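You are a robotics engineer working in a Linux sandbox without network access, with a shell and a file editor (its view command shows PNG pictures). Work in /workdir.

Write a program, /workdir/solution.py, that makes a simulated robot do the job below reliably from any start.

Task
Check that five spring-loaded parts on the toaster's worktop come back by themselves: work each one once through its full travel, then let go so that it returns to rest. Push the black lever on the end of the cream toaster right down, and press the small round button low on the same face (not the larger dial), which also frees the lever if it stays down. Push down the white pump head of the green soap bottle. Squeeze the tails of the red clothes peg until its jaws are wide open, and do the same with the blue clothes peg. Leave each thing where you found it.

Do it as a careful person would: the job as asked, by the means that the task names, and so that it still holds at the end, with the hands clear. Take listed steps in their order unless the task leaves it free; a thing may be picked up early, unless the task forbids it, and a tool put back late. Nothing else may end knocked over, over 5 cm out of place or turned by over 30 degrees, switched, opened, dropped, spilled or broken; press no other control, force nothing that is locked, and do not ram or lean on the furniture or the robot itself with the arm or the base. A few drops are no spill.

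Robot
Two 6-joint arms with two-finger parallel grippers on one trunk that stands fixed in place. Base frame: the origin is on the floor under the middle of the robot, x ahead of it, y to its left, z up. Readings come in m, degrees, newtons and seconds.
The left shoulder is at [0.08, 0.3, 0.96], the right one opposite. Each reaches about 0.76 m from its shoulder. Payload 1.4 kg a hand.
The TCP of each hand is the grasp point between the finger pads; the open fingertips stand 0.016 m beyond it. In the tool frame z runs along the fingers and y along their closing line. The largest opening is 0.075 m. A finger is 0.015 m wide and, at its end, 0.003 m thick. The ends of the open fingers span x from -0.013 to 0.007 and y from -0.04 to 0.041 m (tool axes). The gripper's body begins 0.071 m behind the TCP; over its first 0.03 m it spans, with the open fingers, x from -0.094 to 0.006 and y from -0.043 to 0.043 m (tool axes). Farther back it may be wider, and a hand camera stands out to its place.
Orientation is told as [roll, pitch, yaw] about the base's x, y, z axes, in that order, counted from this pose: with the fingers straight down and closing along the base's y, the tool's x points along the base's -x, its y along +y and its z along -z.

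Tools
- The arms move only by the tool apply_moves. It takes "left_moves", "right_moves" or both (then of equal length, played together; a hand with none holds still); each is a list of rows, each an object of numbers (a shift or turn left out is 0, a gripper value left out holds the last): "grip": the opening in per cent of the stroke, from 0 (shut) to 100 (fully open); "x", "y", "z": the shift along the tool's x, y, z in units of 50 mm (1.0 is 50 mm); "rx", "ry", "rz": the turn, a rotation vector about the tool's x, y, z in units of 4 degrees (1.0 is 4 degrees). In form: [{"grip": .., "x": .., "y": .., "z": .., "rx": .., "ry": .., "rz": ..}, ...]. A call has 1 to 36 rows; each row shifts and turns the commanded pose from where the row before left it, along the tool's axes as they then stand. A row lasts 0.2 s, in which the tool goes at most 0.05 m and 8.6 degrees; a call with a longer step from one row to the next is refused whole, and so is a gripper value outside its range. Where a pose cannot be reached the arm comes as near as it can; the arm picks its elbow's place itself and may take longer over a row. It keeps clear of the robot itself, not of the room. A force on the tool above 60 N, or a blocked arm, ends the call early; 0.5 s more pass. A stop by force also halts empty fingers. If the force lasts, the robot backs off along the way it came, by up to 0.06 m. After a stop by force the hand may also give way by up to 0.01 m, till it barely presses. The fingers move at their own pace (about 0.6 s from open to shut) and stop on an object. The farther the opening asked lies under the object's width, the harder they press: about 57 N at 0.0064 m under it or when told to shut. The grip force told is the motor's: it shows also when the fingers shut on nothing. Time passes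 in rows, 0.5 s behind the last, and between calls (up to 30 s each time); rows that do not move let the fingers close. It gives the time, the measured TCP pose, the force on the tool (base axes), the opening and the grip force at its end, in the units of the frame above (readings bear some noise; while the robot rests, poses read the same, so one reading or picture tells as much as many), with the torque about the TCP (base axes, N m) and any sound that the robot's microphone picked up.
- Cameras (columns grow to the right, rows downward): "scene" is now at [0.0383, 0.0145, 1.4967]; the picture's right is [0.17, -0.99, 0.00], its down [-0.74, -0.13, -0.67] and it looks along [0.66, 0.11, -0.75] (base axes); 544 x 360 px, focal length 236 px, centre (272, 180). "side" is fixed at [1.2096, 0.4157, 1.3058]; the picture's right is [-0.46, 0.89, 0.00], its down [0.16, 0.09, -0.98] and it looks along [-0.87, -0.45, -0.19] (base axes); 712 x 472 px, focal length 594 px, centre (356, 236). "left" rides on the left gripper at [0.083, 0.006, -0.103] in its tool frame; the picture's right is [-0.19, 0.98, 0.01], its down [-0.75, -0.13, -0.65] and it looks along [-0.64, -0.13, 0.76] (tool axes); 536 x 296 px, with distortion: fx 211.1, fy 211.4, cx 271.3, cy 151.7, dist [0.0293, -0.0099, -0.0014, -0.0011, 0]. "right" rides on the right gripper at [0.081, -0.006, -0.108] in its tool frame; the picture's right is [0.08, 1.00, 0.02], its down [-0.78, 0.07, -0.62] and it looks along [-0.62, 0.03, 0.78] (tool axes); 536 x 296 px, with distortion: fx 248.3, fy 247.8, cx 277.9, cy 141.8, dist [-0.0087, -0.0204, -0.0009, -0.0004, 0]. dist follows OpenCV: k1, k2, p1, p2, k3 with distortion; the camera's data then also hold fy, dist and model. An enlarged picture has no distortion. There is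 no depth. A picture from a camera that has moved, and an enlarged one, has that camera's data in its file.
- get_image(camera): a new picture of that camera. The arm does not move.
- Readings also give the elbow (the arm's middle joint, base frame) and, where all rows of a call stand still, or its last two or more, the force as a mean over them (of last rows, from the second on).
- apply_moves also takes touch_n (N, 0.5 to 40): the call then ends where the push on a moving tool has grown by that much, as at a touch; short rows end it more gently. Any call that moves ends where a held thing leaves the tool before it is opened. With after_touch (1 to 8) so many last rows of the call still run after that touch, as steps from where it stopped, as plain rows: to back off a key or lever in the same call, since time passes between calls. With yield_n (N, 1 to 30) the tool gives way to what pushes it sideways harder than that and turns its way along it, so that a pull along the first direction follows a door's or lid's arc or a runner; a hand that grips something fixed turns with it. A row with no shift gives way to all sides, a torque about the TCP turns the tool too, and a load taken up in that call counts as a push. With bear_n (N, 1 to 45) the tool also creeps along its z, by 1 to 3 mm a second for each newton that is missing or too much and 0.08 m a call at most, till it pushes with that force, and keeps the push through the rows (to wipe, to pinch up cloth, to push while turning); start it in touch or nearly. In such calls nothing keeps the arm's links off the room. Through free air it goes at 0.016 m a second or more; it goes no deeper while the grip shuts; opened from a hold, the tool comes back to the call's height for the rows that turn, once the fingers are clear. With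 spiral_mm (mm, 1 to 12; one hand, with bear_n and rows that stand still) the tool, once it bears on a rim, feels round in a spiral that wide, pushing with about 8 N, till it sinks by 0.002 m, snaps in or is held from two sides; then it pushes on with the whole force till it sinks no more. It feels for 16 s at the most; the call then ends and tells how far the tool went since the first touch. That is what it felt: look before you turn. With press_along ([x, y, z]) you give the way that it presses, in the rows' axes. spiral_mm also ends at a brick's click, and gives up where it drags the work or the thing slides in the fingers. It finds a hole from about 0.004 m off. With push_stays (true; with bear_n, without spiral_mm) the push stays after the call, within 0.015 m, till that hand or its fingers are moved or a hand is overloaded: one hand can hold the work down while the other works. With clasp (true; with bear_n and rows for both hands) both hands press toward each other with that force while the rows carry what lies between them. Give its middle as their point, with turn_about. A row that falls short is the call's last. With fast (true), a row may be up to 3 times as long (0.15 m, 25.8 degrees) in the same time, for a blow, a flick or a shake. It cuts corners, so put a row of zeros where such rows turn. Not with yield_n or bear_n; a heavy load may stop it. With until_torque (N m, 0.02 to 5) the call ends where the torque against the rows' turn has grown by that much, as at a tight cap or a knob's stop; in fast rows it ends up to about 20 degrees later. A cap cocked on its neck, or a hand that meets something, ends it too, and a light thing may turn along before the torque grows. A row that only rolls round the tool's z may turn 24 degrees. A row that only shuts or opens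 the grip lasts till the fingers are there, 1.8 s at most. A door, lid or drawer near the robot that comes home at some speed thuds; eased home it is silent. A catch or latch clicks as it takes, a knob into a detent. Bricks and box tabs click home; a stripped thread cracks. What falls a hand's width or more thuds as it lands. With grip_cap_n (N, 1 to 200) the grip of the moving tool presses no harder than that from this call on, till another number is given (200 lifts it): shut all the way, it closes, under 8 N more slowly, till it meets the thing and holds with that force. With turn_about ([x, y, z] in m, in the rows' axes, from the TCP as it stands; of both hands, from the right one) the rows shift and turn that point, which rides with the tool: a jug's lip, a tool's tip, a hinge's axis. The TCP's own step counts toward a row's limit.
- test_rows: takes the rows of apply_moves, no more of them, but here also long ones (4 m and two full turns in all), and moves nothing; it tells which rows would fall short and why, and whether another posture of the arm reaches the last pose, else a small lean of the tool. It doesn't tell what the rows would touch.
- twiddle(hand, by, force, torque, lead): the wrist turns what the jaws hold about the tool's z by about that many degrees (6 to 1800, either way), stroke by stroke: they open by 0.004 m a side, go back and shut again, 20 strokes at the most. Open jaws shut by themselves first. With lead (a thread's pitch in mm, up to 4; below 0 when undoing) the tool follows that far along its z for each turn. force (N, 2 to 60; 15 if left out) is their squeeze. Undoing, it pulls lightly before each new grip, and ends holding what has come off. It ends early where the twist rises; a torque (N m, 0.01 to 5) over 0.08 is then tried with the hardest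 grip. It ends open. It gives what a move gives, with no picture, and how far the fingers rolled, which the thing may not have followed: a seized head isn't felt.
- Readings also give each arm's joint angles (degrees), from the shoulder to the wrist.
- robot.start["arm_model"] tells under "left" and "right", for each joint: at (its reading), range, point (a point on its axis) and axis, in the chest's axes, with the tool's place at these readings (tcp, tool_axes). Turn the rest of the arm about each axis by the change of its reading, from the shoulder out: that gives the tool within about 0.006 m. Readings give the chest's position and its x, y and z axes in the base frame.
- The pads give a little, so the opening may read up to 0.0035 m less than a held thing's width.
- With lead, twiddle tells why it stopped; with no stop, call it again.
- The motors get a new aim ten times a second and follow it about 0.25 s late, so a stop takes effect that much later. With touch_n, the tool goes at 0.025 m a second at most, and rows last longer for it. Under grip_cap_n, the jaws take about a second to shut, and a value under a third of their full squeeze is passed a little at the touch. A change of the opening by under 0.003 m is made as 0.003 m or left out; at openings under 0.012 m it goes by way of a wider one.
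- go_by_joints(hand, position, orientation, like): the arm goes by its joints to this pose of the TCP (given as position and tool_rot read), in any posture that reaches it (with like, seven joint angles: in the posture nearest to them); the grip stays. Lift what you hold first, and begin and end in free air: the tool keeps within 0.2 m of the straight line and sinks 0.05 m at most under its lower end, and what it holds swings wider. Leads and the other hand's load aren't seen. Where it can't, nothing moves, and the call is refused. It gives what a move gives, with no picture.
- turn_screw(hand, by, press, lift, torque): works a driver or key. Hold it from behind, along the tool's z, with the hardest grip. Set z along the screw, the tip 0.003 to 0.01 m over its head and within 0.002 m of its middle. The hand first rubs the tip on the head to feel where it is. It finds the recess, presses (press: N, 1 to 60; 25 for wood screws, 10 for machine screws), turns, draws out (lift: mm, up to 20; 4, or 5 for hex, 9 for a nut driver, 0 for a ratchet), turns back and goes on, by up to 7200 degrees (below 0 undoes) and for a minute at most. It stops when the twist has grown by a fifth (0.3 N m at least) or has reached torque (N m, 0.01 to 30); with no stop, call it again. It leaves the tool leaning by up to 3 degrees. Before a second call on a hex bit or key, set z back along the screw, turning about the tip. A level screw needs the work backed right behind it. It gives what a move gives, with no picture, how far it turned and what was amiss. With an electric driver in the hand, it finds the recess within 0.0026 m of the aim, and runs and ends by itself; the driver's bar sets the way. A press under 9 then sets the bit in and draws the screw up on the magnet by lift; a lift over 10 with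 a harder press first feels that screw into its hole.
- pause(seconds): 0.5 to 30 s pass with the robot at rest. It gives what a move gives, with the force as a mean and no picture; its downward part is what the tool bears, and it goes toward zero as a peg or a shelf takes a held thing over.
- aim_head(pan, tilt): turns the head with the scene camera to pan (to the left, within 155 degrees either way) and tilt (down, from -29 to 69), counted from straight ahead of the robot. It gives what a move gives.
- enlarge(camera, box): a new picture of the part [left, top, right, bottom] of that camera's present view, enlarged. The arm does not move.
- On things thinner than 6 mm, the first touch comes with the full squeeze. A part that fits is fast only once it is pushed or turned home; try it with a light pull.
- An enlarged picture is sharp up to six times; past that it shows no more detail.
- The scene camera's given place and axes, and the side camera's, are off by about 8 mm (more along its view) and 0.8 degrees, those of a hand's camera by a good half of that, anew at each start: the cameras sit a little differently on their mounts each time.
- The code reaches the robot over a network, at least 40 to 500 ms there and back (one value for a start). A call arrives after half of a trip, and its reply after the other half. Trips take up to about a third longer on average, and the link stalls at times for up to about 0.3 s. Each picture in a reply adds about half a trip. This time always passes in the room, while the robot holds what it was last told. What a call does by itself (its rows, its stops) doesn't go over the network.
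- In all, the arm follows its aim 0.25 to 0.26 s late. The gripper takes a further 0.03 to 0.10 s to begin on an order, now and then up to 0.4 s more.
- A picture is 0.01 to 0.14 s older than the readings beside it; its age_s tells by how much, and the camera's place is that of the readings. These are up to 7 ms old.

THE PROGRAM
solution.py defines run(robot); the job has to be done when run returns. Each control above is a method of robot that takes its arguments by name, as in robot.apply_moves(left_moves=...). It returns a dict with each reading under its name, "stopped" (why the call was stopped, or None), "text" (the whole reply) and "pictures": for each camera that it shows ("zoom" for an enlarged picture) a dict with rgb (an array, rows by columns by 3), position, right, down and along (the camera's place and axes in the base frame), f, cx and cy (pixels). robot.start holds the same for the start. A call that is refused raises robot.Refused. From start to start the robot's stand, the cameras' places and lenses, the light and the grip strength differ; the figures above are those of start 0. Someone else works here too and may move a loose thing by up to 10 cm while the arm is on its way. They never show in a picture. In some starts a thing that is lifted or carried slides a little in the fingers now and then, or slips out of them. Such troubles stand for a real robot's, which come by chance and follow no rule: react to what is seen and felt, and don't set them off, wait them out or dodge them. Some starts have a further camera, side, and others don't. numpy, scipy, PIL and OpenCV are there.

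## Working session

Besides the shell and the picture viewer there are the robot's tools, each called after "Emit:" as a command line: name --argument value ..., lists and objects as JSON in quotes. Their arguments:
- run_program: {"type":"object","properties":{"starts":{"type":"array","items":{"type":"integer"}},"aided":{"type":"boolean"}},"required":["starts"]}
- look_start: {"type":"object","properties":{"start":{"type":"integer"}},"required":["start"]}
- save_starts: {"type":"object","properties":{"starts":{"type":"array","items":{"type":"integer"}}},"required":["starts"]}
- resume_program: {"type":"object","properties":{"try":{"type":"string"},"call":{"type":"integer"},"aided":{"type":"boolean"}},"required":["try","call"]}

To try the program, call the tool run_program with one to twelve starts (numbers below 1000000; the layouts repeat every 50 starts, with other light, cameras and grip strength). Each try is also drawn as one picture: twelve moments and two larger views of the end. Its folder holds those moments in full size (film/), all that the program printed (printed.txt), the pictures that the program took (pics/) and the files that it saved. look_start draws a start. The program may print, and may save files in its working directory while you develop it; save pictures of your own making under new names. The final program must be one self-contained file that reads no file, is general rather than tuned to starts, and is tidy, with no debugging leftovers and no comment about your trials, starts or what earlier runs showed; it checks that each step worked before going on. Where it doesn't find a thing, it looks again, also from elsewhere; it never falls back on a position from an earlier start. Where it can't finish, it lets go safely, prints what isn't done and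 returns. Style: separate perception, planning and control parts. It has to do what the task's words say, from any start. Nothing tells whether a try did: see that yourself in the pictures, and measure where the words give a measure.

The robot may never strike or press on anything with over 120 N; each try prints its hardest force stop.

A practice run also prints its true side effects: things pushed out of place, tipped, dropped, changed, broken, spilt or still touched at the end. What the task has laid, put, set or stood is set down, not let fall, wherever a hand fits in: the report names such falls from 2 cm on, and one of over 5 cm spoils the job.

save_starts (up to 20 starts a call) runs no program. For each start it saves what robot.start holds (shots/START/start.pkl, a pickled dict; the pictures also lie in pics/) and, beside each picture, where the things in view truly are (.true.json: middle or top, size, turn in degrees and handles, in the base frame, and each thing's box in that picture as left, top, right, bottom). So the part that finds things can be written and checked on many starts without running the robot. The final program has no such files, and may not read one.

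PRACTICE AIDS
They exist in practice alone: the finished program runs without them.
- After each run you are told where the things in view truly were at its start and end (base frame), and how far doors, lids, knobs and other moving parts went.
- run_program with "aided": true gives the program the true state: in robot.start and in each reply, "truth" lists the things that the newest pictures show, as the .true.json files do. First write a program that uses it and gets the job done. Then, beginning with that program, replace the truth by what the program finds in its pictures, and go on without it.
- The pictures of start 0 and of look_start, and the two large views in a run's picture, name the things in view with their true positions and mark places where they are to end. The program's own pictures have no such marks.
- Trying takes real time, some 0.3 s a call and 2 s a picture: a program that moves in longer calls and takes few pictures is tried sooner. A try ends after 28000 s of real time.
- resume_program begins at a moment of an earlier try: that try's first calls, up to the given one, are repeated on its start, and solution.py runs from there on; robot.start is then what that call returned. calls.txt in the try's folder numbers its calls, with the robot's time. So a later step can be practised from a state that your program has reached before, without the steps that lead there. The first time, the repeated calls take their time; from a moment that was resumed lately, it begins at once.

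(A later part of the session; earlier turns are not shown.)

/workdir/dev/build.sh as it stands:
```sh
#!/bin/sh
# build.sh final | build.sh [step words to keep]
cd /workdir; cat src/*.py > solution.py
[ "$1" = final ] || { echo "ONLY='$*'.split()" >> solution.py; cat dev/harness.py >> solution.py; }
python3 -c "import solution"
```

Emit:
run_program --starts '[89,92,93,94,95,96,97,98,99]' --aided true

```text
start 89: the program ran to its end; ended at 302 s after 185 calls; force stops 0; side effects: none; picture: runs/076_start89/film.png
truly, at the start (base frame, m): toaster lever middle [0.647, -0.146, 1.041], slid to -0.0 (shut 0.0, open 0.076); washing-up liquid pump head middle [0.511, 0.194, 1.079], slid to -0.0 (shut 0.0, open 0.016); seventh clothes peg jaw middle [0.478, 0.132, 0.92], turned to -0.0 degrees (shut 0.0, open 16.0); ninth clothes peg jaw middle [0.448, -0.003, 0.92], turned to -0.0 degrees (shut 0.0, open 16.0); washing-up liquid pump middle [0.522, 0.208, 0.982], turned -39.0 degrees; clothes peg middle [0.478, 0.141, 0.92], turned 98.0 degrees; toaster browning dial middle [0.543, -0.1, 0.953], turned to 100.0 degrees (shut 0.0, open 250.0); clothes peg middle [0.457, -0.003, 0.92], turned 10.0 degrees; toaster middle [0.671, -0.166, 1.01], turned -130.0 degrees; saucepan middle [0.706, 0.403, 0.964], turned -142.0 degrees; saucepan lid middle [0.771, 0.454, 1.03], turned -142.0 degrees; baking cupboard right door middle [0.393, 0.091, 0.514], turned to 0.0 degrees (shut 0.0, open 100.0)
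truly, at the end (base frame, m): toaster lever middle [0.647, -0.146, 1.041], slid to -0.0 (shut 0.0, open 0.076); toaster cancel button middle [0.584, -0.056, 0.953], slid to -0.0 (shut 0.0, open 0.002); washing-up liquid pump head middle [0.511, 0.194, 1.079], slid to -0.0 (shut 0.0, open 0.016); seventh clothes peg jaw middle [0.492, 0.13, 0.92], turned to -0.0 degrees (shut 0.0, open 16.0); ninth clothes peg jaw middle [0.449, -0.005, 0.92], turned to -0.0 degrees (shut 0.0, open 16.0); washing-up liquid pump middle [0.522, 0.208, 0.982], turned -39.0 degrees; clothes peg middle [0.492, 0.139, 0.92], turned 95.0 degrees; toaster browning dial middle [0.543, -0.1, 0.953], turned to 100.0 degrees (shut 0.0, open 250.0); toaster middle [0.671, -0.166, 1.01], turned -130.0 degrees; clothes peg middle [0.458, -0.004, 0.92], turned 11.0 degrees; saucepan middle [0.706, 0.403, 0.964], turned -142.0 degrees; saucepan lid middle [0.771, 0.454, 1.03], turned -142.0 degrees
truly, parts that move: toaster lever slides from 0 (shut) to 76 (open) mm: -0 at the start, -0 to 76 on the way, -0 at the end; washing-up liquid pump head slides from 0 (shut) to 16 (open) mm: -0 at the start, -0 to 16 on the way, -0 at the end; seventh clothes peg jaw turns from 0 (shut) to 16 (open) degrees: -0 at the start, -0 to 16 on the way, -0 at the end; ninth clothes peg jaw turns from 0 (shut) to 16 (open) degrees: -0 at the start, -0 to 16 on the way, -0 at the end; toaster browning dial turns from 0 (shut) to 250 (open) degrees: 100 at the start, 100 to 100 on the way, 100 at the end; baking cupboard right door turns from 0 (shut) to 100 (open) degrees: 0 at the start, 0 to 0 on the way, 0 at the end; toaster cancel button slides from 0 (shut) to 2 (open) mm: -0 at the start, -0 to 2 on the way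, -0 at the end; kettle switch turns from 0 (shut) to 14 (open) degrees: 0 at the start, 0 to 0 on the way, 0 at the end

start 92: the program ran to its end; ended at 268 s after 174 calls; force stops 0; side effects: none; picture: runs/076_start92/film.png
truly, at the start (base frame, m): toaster lever middle [0.671, -0.17, 1.042], slid to -0.0 (shut 0.0, open 0.076); toaster cancel button middle [0.607, -0.08, 0.954], slid to -0.0 (shut 0.0, open 0.002); washing-up liquid pump head middle [0.502, 0.161, 1.08], slid to -0.0 (shut 0.0, open 0.016); seventh clothes peg jaw middle [0.546, 0.041, 0.921], turned to -0.0 degrees (shut 0.0, open 16.0); ninth clothes peg jaw middle [0.48, -0.106, 0.921], turned to -0.0 degrees (shut 0.0, open 16.0); washing-up liquid pump middle [0.517, 0.172, 0.984], turned -55.0 degrees; clothes peg middle [0.479, -0.096, 0.921], turned 98.0 degrees; toaster browning dial middle [0.567, -0.125, 0.954], turned to 100.0 degrees (shut 0.0, open 250.0); clothes peg middle [0.548, 0.051, 0.921], turned 83.0 degrees; toaster middle [0.695, -0.189, 1.011], turned -129.0 degrees; saucepan middle [0.692, 0.345, 0.965], turned -142.0 degrees; saucepan lid middle [0.758, 0.397, 1.031], turned -142.0 degrees; baking cupboard right door middle [0.413, 0.064, 0.515], turned to 0.0 degrees (shut 0.0, open 100.0)
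truly, at the end (base frame, m): toaster lever middle [0.671, -0.17, 1.042], slid to -0.0 (shut 0.0, open 0.076); toaster cancel button middle [0.607, -0.08, 0.954], slid to -0.0 (shut 0.0, open 0.002); washing-up liquid pump head middle [0.503, 0.162, 1.08], slid to -0.0 (shut 0.0, open 0.016); seventh clothes peg jaw middle [0.547, 0.04, 0.921], turned to -0.0 degrees (shut 0.0, open 16.0); ninth clothes peg jaw middle [0.481, -0.109, 0.921], turned to -0.0 degrees (shut 0.0, open 16.0); washing-up liquid pump middle [0.518, 0.172, 0.984], turned -55.0 degrees; clothes peg middle [0.48, -0.099, 0.921], turned 100.0 degrees; toaster browning dial middle [0.567, -0.125, 0.954], turned to 100.0 degrees (shut 0.0, open 250.0); toaster middle [0.695, -0.189, 1.011], turned -129.0 degrees; clothes peg middle [0.549, 0.049, 0.921], turned 83.0 degrees; saucepan middle [0.692, 0.345, 0.965], turned -142.0 degrees; saucepan lid middle [0.758, 0.397, 1.031], turned -142.0 degrees; hood isolator switch middle [0.746, -0.41, 1.212], turned to 0.0 degrees (shut 0.0, open 50.0); fridge isolator switch middle [0.772, -0.379, 1.212], turned to 0.0 degrees (shut 0.0, open 50.0)
truly, parts that move: toaster lever slides from 0 (shut) to 76 (open) mm: -0 at the start, -0 to 76 on the way, -0 at the end; toaster cancel button slides from 0 (shut) to 2 (open) mm: -0 at the start, -0 to 2 on the way, -0 at the end; washing-up liquid pump head slides from 0 (shut) to 16 (open) mm: -0 at the start, -0 to 16 on the way, -0 at the end; seventh clothes peg jaw turns from 0 (shut) to 16 (open) degrees: -0 at the start, -0 to 16 on the way, -0 at the end; ninth clothes peg jaw turns from 0 (shut) to 16 (open) degrees: -0 at the start, -0 to 15.7 on the way, -0 at the end; toaster browning dial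 turns from 0 (shut) to 250 (open) degrees: 100 at the start, 100 to 100 on the way, 100 at the end; baking cupboard right door turns from 0 (shut) to 100 (open) degrees: 0 at the start, 0 to 0 on the way, 0 at the end; kettle switch turns from 0 (shut) to 14 (open) degrees: 0 at the start, 0 to 0 on the way, 0 at the end

start 93: the program ran to its end; ended at 261 s after 196 calls; force stops 0; side effects: spilled 3 ml or g; picture: runs/076_start93/film.png
truly, at the start (base frame, m): toaster lever middle [0.658, -0.219, 1.038], slid to -0.0 (shut 0.0, open 0.076); washing-up liquid pump head middle [0.598, 0.067, 1.075], slid to -0.0 (shut 0.0, open 0.016); seventh clothes peg jaw middle [0.489, -0.002, 0.916], turned to -0.0 degrees (shut 0.0, open 16.0); ninth clothes peg jaw middle [0.414, -0.07, 0.916], turned to -0.0 degrees (shut 0.0, open 16.0); clothes peg middle [0.414, -0.061, 0.916], turned 95.0 degrees; toaster browning dial middle [0.557, -0.166, 0.949], turned to 100.0 degrees (shut 0.0, open 250.0); clothes peg middle [0.493, 0.005, 0.916], turned 67.0 degrees; washing-up liquid pump middle [0.606, 0.083, 0.979], turned -27.0 degrees; toaster middle [0.68, -0.24, 1.006], turned -133.0 degrees; saucepan middle [0.767, 0.235, 0.96], turned -173.0 degrees
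truly, at the end (base frame, m): toaster lever middle [0.658, -0.219, 1.038], slid to -0.0 (shut 0.0, open 0.076); toaster cancel button middle [0.601, -0.125, 0.949], slid to -0.0 (shut 0.0, open 0.002); washing-up liquid pump head middle [0.598, 0.067, 1.075], slid to -0.0 (shut 0.0, open 0.016); seventh clothes peg jaw middle [0.489, -0.004, 0.916], turned to -0.0 degrees (shut 0.0, open 16.0); ninth clothes peg jaw middle [0.414, -0.071, 0.916], turned to -0.0 degrees (shut 0.0, open 16.0); toaster browning dial middle [0.557, -0.166, 0.949], turned to 100.0 degrees (shut 0.0, open 250.0); clothes peg middle [0.414, -0.063, 0.916], turned 95.0 degrees; toaster middle [0.68, -0.24, 1.006], turned -133.0 degrees; washing-up liquid pump middle [0.606, 0.083, 0.979], turned -27.0 degrees; clothes peg middle [0.493, 0.004, 0.916], turned 67.0 degrees; hood isolator switch middle [0.715, -0.464, 1.207], turned to 0.0 degrees (shut 0.0, open 50.0); fridge isolator switch middle [0.742, -0.435, 1.207], turned to 0.0 degrees (shut 0.0, open 50.0); oven isolator switch middle [0.769, -0.406, 1.207], turned to 0.0 degrees (shut 0.0, open 50.0)
truly, parts that move: toaster lever slides from 0 (shut) to 76 (open) mm: -0 at the start, -0 to 76 on the way, -0 at the end; washing-up liquid pump head slides from 0 (shut) to 16 (open) mm: -0 at the start, -0 to 16 on the way, -0 at the end; seventh clothes peg jaw turns from 0 (shut) to 16 (open) degrees: -0 at the start, -0 to 16 on the way, -0 at the end; ninth clothes peg jaw turns from 0 (shut) to 16 (open) degrees: -0 at the start, -0 to 16 on the way, -0 at the end; toaster browning dial turns from 0 (shut) to 250 (open) degrees: 100 at the start, 100 to 100 on the way, 100 at the end; hood isolator switch turns from 0 (shut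) to 50 (open) degrees: 0 at the start, 0 to 0 on the way, 0 at the end; fridge isolator switch turns from 0 (shut) to 50 (open) degrees: 0 at the start, 0 to 0 on the way, 0 at the end; oven isolator switch turns from 0 (shut) to 50 (open) degrees: 0 at the start, 0 to 0 on the way, 0 at the end

start 94: the program ran to its end; ended at 246 s after 168 calls; force stops 0; side effects: none; picture: runs/076_start94/film.png
truly, at the start (base frame, m): toaster lever middle [0.671, -0.162, 1.038], slid to -0.0 (shut 0.0, open 0.076); washing-up liquid pump head middle [0.569, 0.191, 1.076], slid to -0.0 (shut 0.0, open 0.016); seventh clothes peg jaw middle [0.586, 0.089, 0.917], turned to -0.0 degrees (shut 0.0, open 16.0); ninth clothes peg jaw middle [0.43, -0.079, 0.917], turned to -0.0 degrees (shut 0.0, open 16.0); washing-up liquid pump middle [0.576, 0.208, 0.979], turned -25.0 degrees; clothes peg middle [0.439, -0.08, 0.917], turned 0.0 degrees; toaster browning dial middle [0.569, -0.113, 0.95], turned to 100.0 degrees (shut 0.0, open 250.0); clothes peg middle [0.588, 0.098, 0.917], turned 89.0 degrees; toaster middle [0.695, -0.182, 1.007], turned -131.0 degrees; baking cupboard right door middle [0.422, 0.081, 0.511], turned to 0.0 degrees (shut 0.0, open 100.0)
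truly, at the end (base frame, m): toaster lever middle [0.671, -0.162, 1.038], slid to -0.0 (shut 0.0, open 0.076); toaster cancel button middle [0.611, -0.07, 0.95], slid to -0.0 (shut 0.0, open 0.002); washing-up liquid pump head middle [0.569, 0.191, 1.076], slid to -0.0 (shut 0.0, open 0.016); seventh clothes peg jaw middle [0.592, 0.091, 0.917], turned to -0.0 degrees (shut 0.0, open 16.0); ninth clothes peg jaw middle [0.431, -0.079, 0.917], turned to -0.0 degrees (shut 0.0, open 16.0); washing-up liquid pump middle [0.576, 0.208, 0.979], turned -25.0 degrees; clothes peg middle [0.44, -0.08, 0.917], turned 1.0 degrees; toaster browning dial middle [0.569, -0.113, 0.95], turned to 100.0 degrees (shut 0.0, open 250.0); clothes peg middle [0.593, 0.101, 0.917], turned 92.0 degrees; toaster middle [0.695, -0.182, 1.007], turned -131.0 degrees; hood isolator switch middle [0.739, -0.405, 1.208], turned to 0.0 degrees (shut 0.0, open 50.0); fridge isolator switch middle [0.765, -0.374, 1.208], turned to 0.0 degrees (shut 0.0, open 50.0)
truly, parts that move: toaster lever slides from 0 (shut) to 76 (open) mm: -0 at the start, -0 to 76 on the way, -0 at the end; washing-up liquid pump head slides from 0 (shut) to 16 (open) mm: -0 at the start, -0 to 16 on the way, -0 at the end; seventh clothes peg jaw turns from 0 (shut) to 16 (open) degrees: -0 at the start, -0 to 16 on the way, -0 at the end; ninth clothes peg jaw turns from 0 (shut) to 16 (open) degrees: -0 at the start, -0 to 16 on the way, -0 at the end; toaster browning dial turns from 0 (shut) to 250 (open) degrees: 100 at the start, 100 to 100 on the way, 100 at the end; baking cupboard right door turns from 0 (shut) to 100 (open) degrees: 0 at the start, 0 to 0 on the way, 0 at the end; hood isolator switch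 turns from 0 (shut) to 50 (open) degrees: 0 at the start, 0 to 0 on the way, 0 at the end; fridge isolator switch turns from 0 (shut) to 50 (open) degrees: 0 at the start, 0 to 0 on the way, 0 at the end

start 95: the program ran to its end; ended at 256 s after 173 calls; force stops 0; side effects: spilled 3 ml or g; picture: runs/076_start95/film.png
truly, at the start (base frame, m): toaster lever middle [0.673, -0.19, 1.044], slid to -0.0 (shut 0.0, open 0.076); toaster cancel button middle [0.615, -0.096, 0.956], slid to -0.0 (shut 0.0, open 0.002); washing-up liquid pump head middle [0.548, 0.142, 1.082], slid to -0.0 (shut 0.0, open 0.016); seventh clothes peg jaw middle [0.544, 0.037, 0.923], turned to -0.0 degrees (shut 0.0, open 16.0); ninth clothes peg jaw middle [0.493, -0.015, 0.923], turned to -0.0 degrees (shut 0.0, open 16.0); washing-up liquid pump middle [0.544, 0.159, 0.985], turned 13.0 degrees; clothes peg middle [0.553, 0.035, 0.923], turned -8.0 degrees; toaster browning dial middle [0.572, -0.138, 0.956], turned to 100.0 degrees (shut 0.0, open 250.0); clothes peg middle [0.499, -0.008, 0.923], turned 59.0 degrees; saucepan middle [0.706, 0.256, 0.967], turned 168.0 degrees; saucepan lid middle [0.787, 0.238, 1.033], turned 168.0 degrees; toaster middle [0.696, -0.211, 1.013], turned -133.0 degrees; baking cupboard right door middle [0.432, 0.061, 0.517], turned to 0.0 degrees (shut 0.0, open 100.0)
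truly, at the end (base frame, m): toaster lever middle [0.673, -0.19, 1.044], slid to -0.0 (shut 0.0, open 0.076); toaster cancel button middle [0.615, -0.096, 0.956], slid to -0.0 (shut 0.0, open 0.002); washing-up liquid pump head middle [0.548, 0.142, 1.082], slid to -0.0 (shut 0.0, open 0.016); seventh clothes peg jaw middle [0.541, 0.035, 0.923], turned to -0.0 degrees (shut 0.0, open 16.0); ninth clothes peg jaw middle [0.491, -0.017, 0.923], turned to -0.0 degrees (shut 0.0, open 16.0); washing-up liquid pump middle [0.543, 0.159, 0.985], turned 13.0 degrees; toaster browning dial middle [0.572, -0.138, 0.956], turned to 100.0 degrees (shut 0.0, open 250.0); toaster middle [0.696, -0.211, 1.013], turned -133.0 degrees; clothes peg middle [0.496, -0.009, 0.923], turned 59.0 degrees; clothes peg middle [0.55, 0.033, 0.923], turned -9.0 degrees; saucepan middle [0.706, 0.256, 0.967], turned 168.0 degrees
truly, parts that move: toaster lever slides from 0 (shut) to 76 (open) mm: -0 at the start, -0 to 76 on the way, -0 at the end; toaster cancel button slides from 0 (shut) to 2 (open) mm: -0 at the start, -0 to 2 on the way, -0 at the end; washing-up liquid pump head slides from 0 (shut) to 16 (open) mm: -0 at the start, -0 to 16 on the way, -0 at the end; seventh clothes peg jaw turns from 0 (shut) to 16 (open) degrees: -0 at the start, -0 to 16 on the way, -0 at the end; ninth clothes peg jaw turns from 0 (shut) to 16 (open) degrees: -0 at the start, -0 to 16 on the way, -0 at the end; toaster browning dial turns from 0 (shut) to 250 (open) degrees: 100 at the start, 100 to 100 on the way, 100 at the end; baking cupboard right door turns from 0 (shut) to 100 (open) degrees: 0 at the start, 0 to 0 on the way, 0 at the end; kettle switch turns from 0 (shut) to 14 (open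) degrees: 0 at the start, 0 to 0 on the way, 0 at the end

start 96: the program ran to its end; ended at 246 s after 187 calls; force stops 0; side effects: spilled 3 ml or g; picture: runs/076_start96/film.png
truly, at the start (base frame, m): toaster lever middle [0.652, -0.207, 1.035], slid to -0.0 (shut 0.0, open 0.076); washing-up liquid pump head middle [0.613, 0.075, 1.073], slid to -0.0 (shut 0.0, open 0.016); seventh clothes peg jaw middle [0.573, 0.002, 0.914], turned to -0.0 degrees (shut 0.0, open 16.0); ninth clothes peg jaw middle [0.486, -0.044, 0.914], turned to -0.0 degrees (shut 0.0, open 16.0); toaster browning dial middle [0.551, -0.154, 0.947], turned to 100.0 degrees (shut 0.0, open 250.0); washing-up liquid pump middle [0.608, 0.092, 0.976], turned 15.0 degrees; clothes peg middle [0.487, -0.035, 0.914], turned 90.0 degrees; clothes peg middle [0.577, 0.01, 0.914], turned 68.0 degrees; saucepan middle [0.691, 0.291, 0.958], turned -152.0 degrees; saucepan lid middle [0.765, 0.33, 1.024], turned -152.0 degrees; toaster middle [0.675, -0.228, 1.004], turned -133.0 degrees
truly, at the end (base frame, m): toaster lever middle [0.652, -0.207, 1.035], slid to -0.0 (shut 0.0, open 0.076); toaster cancel button middle [0.595, -0.113, 0.947], slid to -0.0 (shut 0.0, open 0.002); washing-up liquid pump head middle [0.613, 0.075, 1.073], slid to -0.0 (shut 0.0, open 0.016); seventh clothes peg jaw middle [0.574, 0.004, 0.914], turned to -0.0 degrees (shut 0.0, open 16.0); ninth clothes peg jaw middle [0.483, -0.047, 0.914], turned to -0.0 degrees (shut 0.0, open 16.0); toaster browning dial middle [0.551, -0.154, 0.947], turned to 100.0 degrees (shut 0.0, open 250.0); toaster middle [0.675, -0.228, 1.004], turned -133.0 degrees; clothes peg middle [0.484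, -0.039, 0.914], turned 91.0 degrees; washing-up liquid pump middle [0.608, 0.092, 0.976], turned 15.0 degrees; saucepan middle [0.691, 0.291, 0.958], turned -152.0 degrees; saucepan lid middle [0.765, 0.33, 1.024], turned -152.0 degrees; clothes peg middle [0.578, 0.011, 0.914], turned 68.0 degrees
truly, parts that move: toaster lever slides from 0 (shut) to 76 (open) mm: -0 at the start, -0 to 76 on the way, -0 at the end; washing-up liquid pump head slides from 0 (shut) to 16 (open) mm: -0 at the start, -0 to 16 on the way, -0 at the end; seventh clothes peg jaw turns from 0 (shut) to 16 (open) degrees: -0 at the start, -0 to 16 on the way, -0 at the end; ninth clothes peg jaw turns from 0 (shut) to 16 (open) degrees: -0 at the start, -0 to 16 on the way, -0 at the end; toaster browning dial turns from 0 (shut) to 250 (open) degrees: 100 at the start, 100 to 100 on the way, 100 at the end; toaster cancel button slides from 0 (shut) to 2 (open) mm: -0 at the start, -0 to 2 on the way, -0 at the end; kettle switch turns from 0 (shut) to 14 (open) degrees: 0 at the start, 0 to 0 on the way, 0 at the end; kettle lid turns from 0 (shut) to 82 (open) degrees: -0 at the start, -0 to -0 on the way, -0 at the end

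start 97: the program ran to its end; ended at 257 s after 161 calls; force stops 0; side effects: none; picture: runs/076_start97/film.png
truly, at the start (base frame, m): toaster lever middle [0.686, -0.173, 1.037], slid to -0.0 (shut 0.0, open 0.076); toaster cancel button middle [0.626, -0.081, 0.949], slid to -0.0 (shut 0.0, open 0.002); washing-up liquid pump head middle [0.585, 0.172, 1.075], slid to -0.0 (shut 0.0, open 0.016); seventh clothes peg jaw middle [0.53, 0.114, 0.916], turned to -0.0 degrees (shut 0.0, open 16.0); ninth clothes peg jaw middle [0.491, -0.088, 0.916], turned to -0.0 degrees (shut 0.0, open 16.0); clothes peg middle [0.537, 0.119, 0.916], turned 42.0 degrees; clothes peg middle [0.495, -0.081, 0.916], turned 66.0 degrees; washing-up liquid pump middle [0.596, 0.186, 0.979], turned -36.0 degrees; toaster browning dial middle [0.584, -0.124, 0.949], turned to 100.0 degrees (shut 0.0, open 250.0); toaster middle [0.709, -0.193, 1.006], turned -131.0 degrees; saucepan middle [0.766, 0.291, 0.96], turned -122.0 degrees; saucepan lid middle [0.811, 0.361, 1.026], turned -122.0 degrees; baking cupboard right door middle [0.438, 0.071, 0.51], turned to 0.0 degrees (shut 0.0, open 100.0)
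truly, at the end (base frame, m): toaster lever middle [0.686, -0.173, 1.037], slid to -0.0 (shut 0.0, open 0.076); toaster cancel button middle [0.626, -0.081, 0.949], slid to -0.0 (shut 0.0, open 0.002); washing-up liquid pump head middle [0.585, 0.172, 1.075], slid to -0.0 (shut 0.0, open 0.016); seventh clothes peg jaw middle [0.529, 0.114, 0.916], turned to -0.0 degrees (shut 0.0, open 16.0); ninth clothes peg jaw middle [0.487, -0.093, 0.916], turned to -0.0 degrees (shut 0.0, open 16.0); washing-up liquid pump middle [0.596, 0.186, 0.979], turned -36.0 degrees; clothes peg middle [0.535, 0.119, 0.916], turned 43.0 degrees; clothes peg middle [0.491, -0.086, 0.916], turned 64.0 degrees; toaster browning dial middle [0.584, -0.124, 0.949], turned to 100.0 degrees (shut 0.0, open 250.0); toaster middle [0.709, -0.193, 1.006], turned -131.0 degrees; hood isolator switch middle [0.752, -0.416, 1.207], turned to 0.0 degrees (shut 0.0, open 50.0)
truly, parts that move: toaster lever slides from 0 (shut) to 76 (open) mm: -0 at the start, -0 to 76 on the way, -0 at the end; toaster cancel button slides from 0 (shut) to 2 (open) mm: -0 at the start, -0 to 2 on the way, -0 at the end; washing-up liquid pump head slides from 0 (shut) to 16 (open) mm: -0 at the start, -0 to 16 on the way, -0 at the end; seventh clothes peg jaw turns from 0 (shut) to 16 (open) degrees: -0 at the start, -0 to 16 on the way, -0 at the end; ninth clothes peg jaw turns from 0 (shut) to 16 (open) degrees: -0 at the start, -0 to 16 on the way, -0 at the end; toaster browning dial turns from 0 (shut) to 250 (open) degrees: 100 at the start, 100 to 100 on the way, 100 at the end; baking cupboard right door turns from 0 (shut) to 100 (open) degrees: 0 at the start, 0 to 0 on the way, 0 at the end; dishwasher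 isolator switch turns from 0 (shut) to 50 (open) degrees: 0 at the start, 0 to 0 on the way, 0 at the end

start 98: the program ran to its end; ended at 267 s after 194 calls; force stops 0; side effects: none; picture: runs/076_start98/film.png
truly, at the start (base frame, m): toaster lever middle [0.687, -0.192, 1.027], slid to -0.0 (shut 0.0, open 0.076); toaster cancel button middle [0.63, -0.097, 0.939], slid to -0.0 (shut 0.0, open 0.002); washing-up liquid pump head middle [0.576, 0.119, 1.065], slid to -0.0 (shut 0.0, open 0.016); seventh clothes peg jaw middle [0.565, 0.01, 0.906], turned to -0.0 degrees (shut 0.0, open 16.0); ninth clothes peg jaw middle [0.464, -0.122, 0.906], turned to -0.0 degrees (shut 0.0, open 16.0); clothes peg middle [0.468, -0.114, 0.906], turned 64.0 degrees; toaster browning dial middle [0.587, -0.138, 0.939], turned to 100.0 degrees (shut 0.0, open 250.0); washing-up liquid pump middle [0.588, 0.133, 0.968], turned -40.0 degrees; clothes peg middle [0.568, 0.018, 0.906], turned 75.0 degrees; toaster middle [0.709, -0.213, 0.996], turned -133.0 degrees
truly, at the end (base frame, m): toaster lever middle [0.687, -0.192, 1.027], slid to -0.0 (shut 0.0, open 0.076); toaster cancel button middle [0.631, -0.097, 0.939], slid to -0.0 (shut 0.0, open 0.002); washing-up liquid pump head middle [0.576, 0.119, 1.065], slid to -0.0 (shut 0.0, open 0.016); seventh clothes peg jaw middle [0.566, 0.008, 0.906], turned to -0.0 degrees (shut 0.0, open 16.0); ninth clothes peg jaw middle [0.464, -0.121, 0.906], turned to -0.0 degrees (shut 0.0, open 16.0); clothes peg middle [0.469, -0.113, 0.906], turned 64.0 degrees; toaster browning dial middle [0.587, -0.138, 0.939], turned to 100.0 degrees (shut 0.0, open 250.0); washing-up liquid pump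 middle [0.588, 0.133, 0.968], turned -40.0 degrees; toaster middle [0.709, -0.213, 0.996], turned -133.0 degrees; clothes peg middle [0.569, 0.017, 0.906], turned 76.0 degrees
truly, parts that move: toaster lever slides from 0 (shut) to 76 (open) mm: -0 at the start, -0 to 75.9 on the way, -0 at the end; toaster cancel button slides from 0 (shut) to 2 (open) mm: -0 at the start, -0 to 2 on the way, -0 at the end; washing-up liquid pump head slides from 0 (shut) to 16 (open) mm: -0 at the start, -0 to 16 on the way, -0 at the end; seventh clothes peg jaw turns from 0 (shut) to 16 (open) degrees: -0 at the start, -0 to 16 on the way, -0 at the end; ninth clothes peg jaw turns from 0 (shut) to 16 (open) degrees: -0 at the start, -0 to 16 on the way, -0 at the end; toaster browning dial turns from 0 (shut) to 250 (open) degrees: 100 at the start, 100 to 100 on the way, 100 at the end; kettle switch turns from 0 (shut) to 14 (open) degrees: 0 at the start, 0 to 0 on the way, 0 at the end; kettle lid turns from 0 (shut) to 82 (open) degrees: -0 at the start, -0 to -0 on the way, -0 at the end

start 99: the program ran to its end; ended at 296 s after 187 calls; force stops 0; side effects: none; picture: runs/076_start99/film.png
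truly, at the start (base frame, m): toaster lever middle [0.674, -0.197, 1.03], slid to -0.0 (shut 0.0, open 0.076); toaster cancel button middle [0.618, -0.103, 0.942], slid to -0.0 (shut 0.0, open 0.002); washing-up liquid pump head middle [0.631, 0.075, 1.068], slid to -0.0 (shut 0.0, open 0.016); seventh clothes peg jaw middle [0.581, 0.016, 0.909], turned to -0.0 degrees (shut 0.0, open 16.0); ninth clothes peg jaw middle [0.467, -0.008, 0.909], turned to -0.0 degrees (shut 0.0, open 16.0); toaster browning dial middle [0.574, -0.144, 0.942], turned to 100.0 degrees (shut 0.0, open 250.0); clothes peg middle [0.475, -0.003, 0.909], turned 34.0 degrees; washing-up liquid pump middle [0.632, 0.093, 0.971], turned -5.0 degrees; toaster middle [0.696, -0.219, 0.999], turned -134.0 degrees; clothes peg middle [0.587, 0.023, 0.909], turned 53.0 degrees; saucepan middle [0.704, 0.277, 0.952], turned 178.0 degrees; saucepan lid middle [0.787, 0.275, 1.019], turned 178.0 degrees
truly, at the end (base frame, m): toaster lever middle [0.674, -0.197, 1.03], slid to -0.0 (shut 0.0, open 0.076); toaster cancel button middle [0.618, -0.103, 0.942], slid to -0.0 (shut 0.0, open 0.002); washing-up liquid pump head middle [0.632, 0.075, 1.068], slid to -0.0 (shut 0.0, open 0.016); seventh clothes peg jaw middle [0.579, 0.013, 0.909], turned to -0.0 degrees (shut 0.0, open 16.0); ninth clothes peg jaw middle [0.466, -0.007, 0.909], turned to -0.0 degrees (shut 0.0, open 16.0); toaster browning dial middle [0.574, -0.144, 0.942], turned to 100.0 degrees (shut 0.0, open 250.0); toaster middle [0.696, -0.219, 0.999], turned -134.0 degrees; washing-up liquid pump middle [0.633, 0.093, 0.971], turned -4.0 degrees; clothes peg middle [0.475, -0.003, 0.909], turned 34.0 degrees; hood isolator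 switch middle [0.729, -0.443, 1.2], turned to 0.0 degrees (shut 0.0, open 50.0); clothes peg middle [0.585, 0.019, 0.909], turned 52.0 degrees; fridge isolator switch middle [0.756, -0.414, 1.2], turned to 0.0 degrees (shut 0.0, open 50.0); saucepan middle [0.704, 0.277, 0.952], turned 178.0 degrees
truly, parts that move: toaster lever slides from 0 (shut) to 76 (open) mm: -0 at the start, -0 to 76 on the way, -0 at the end; toaster cancel button slides from 0 (shut) to 2 (open) mm: -0 at the start, -0 to 2 on the way, -0 at the end; washing-up liquid pump head slides from 0 (shut) to 16 (open) mm: -0 at the start, -0 to 16 on the way, -0 at the end; seventh clothes peg jaw turns from 0 (shut) to 16 (open) degrees: -0 at the start, -0 to 16 on the way, -0 at the end; ninth clothes peg jaw turns from 0 (shut) to 16 (open) degrees: -0 at the start, -0 to 16 on the way, -0 at the end; toaster browning dial turns from 0 (shut) to 250 (open) degrees: 100 at the start, 100 to 100 on the way, 100 at the end; hood isolator switch turns from 0 (shut) to 50 (open) degrees: 0 at the start, 0 to 0 on the way, 0 at the end; fridge isolator switch turns from 0 (shut) to 50 (open) degrees: 0 at the start, 0 to 0 on the way, 0 at the end
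```

```bash
cd /workdir && grep -H -E "PRINT|Traceback" runs/075_*/events.txt | grep -v "All five" | cut -c6-170; grep -H -E "DID press_button" runs/075_*/events.txt | cut -c10-130; grep -H END runs/075_*/events.txt | cut -c10-150
```

```text
grep: runs/075_*/events.txt: No such file or directory
grep: runs/075_*/events.txt: No such file or directory
grep: runs/075_*/events.txt: No such file or directory
```

```bash
cd /workdir && sh dev/build.sh final && cp solution.py solution_final_v11.py && wc -l solution.py && md5sum solution.py && grep -H -E "PRINT|Traceback|DID press_button" runs/076_*/events.txt | cut -c1-220 | head -40; ls runs | tail -12
```

```text
1404 solution.py
84b3a13b2657f7320496468f7b021079  solution.py
runs/076_start89/events.txt: 79 DID press_button toaster [('r', 7.5, 0.0, [6.6, -1.4, -1.9])] [-0.0, 0.002, -0.0, -0.0, -0.0]
runs/076_start89/events.txt:185 PRINT All five parts came back.
runs/076_start92/events.txt: 70 DID press_button toaster [('r', 7.5, 0.0, [6.1, -1.0, 1.2])] [-0.0, 0.002, -0.0, -0.0, -0.0]
runs/076_start92/events.txt:174 PRINT All five parts came back.
runs/076_start93/events.txt: 70 DID press_button toaster [('r', 6.0, 0.0, [3.5, -0.3, 0.1])] [-0.0, 0.002, -0.0, -0.0, -0.0]
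runs/076_start93/events.txt:196 PRINT All five parts came back.
runs/076_start94/events.txt: 67 DID press_button toaster [('r', 7.5, 0.0, [4.7, 1.0, 1.4])] [-0.0, 0.002, -0.0, -0.0, -0.0]
runs/076_start94/events.txt:168 PRINT All five parts came back.
runs/076_start95/events.txt: 69 DID press_button toaster [('r', 7.5, 0.0, [8.4, 0.5, 1.7])] [-0.0, 0.002, -0.0, -0.0, -0.0]
runs/076_start95/events.txt:173 PRINT All five parts came back.
runs/076_start96/events.txt: 69 DID press_button toaster [('r', 6.0, 0.0, [5.0, 0.2, 0.9])] [-0.0, 0.002, -0.0, -0.0, -0.0]
runs/076_start96/events.txt:187 PRINT All five parts came back.
runs/076_start97/events.txt: 60 DID press_button toaster [('r', 7.5, 0.0, [5.5, -1.5, -2.6])] [-0.0, 0.002, -0.0, -0.0, -0.0]
runs/076_start97/events.txt:161 PRINT All five parts came back.
runs/076_start98/events.txt: 74 DID press_button toaster [('r', 7.5, 0.0, [6.7, -0.8, 0.5])] [-0.0, 0.002, -0.0, -0.0, -0.0]
runs/076_start98/events.txt:194 PRINT All five parts came back.
runs/076_start99/events.txt: 71 DID press_button toaster [('r', 7.5, 0.0, [5.6, -2.4, -2.0])] [-0.0, 0.002, -0.0, -0.0, -0.0]
runs/076_start99/events.txt:187 PRINT All five parts came back.
073_start89
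074_start13
074_start77
076_start89
076_start92
076_start93
076_start94
076_start95
076_start96
076_start97
076_start98
076_start99
```

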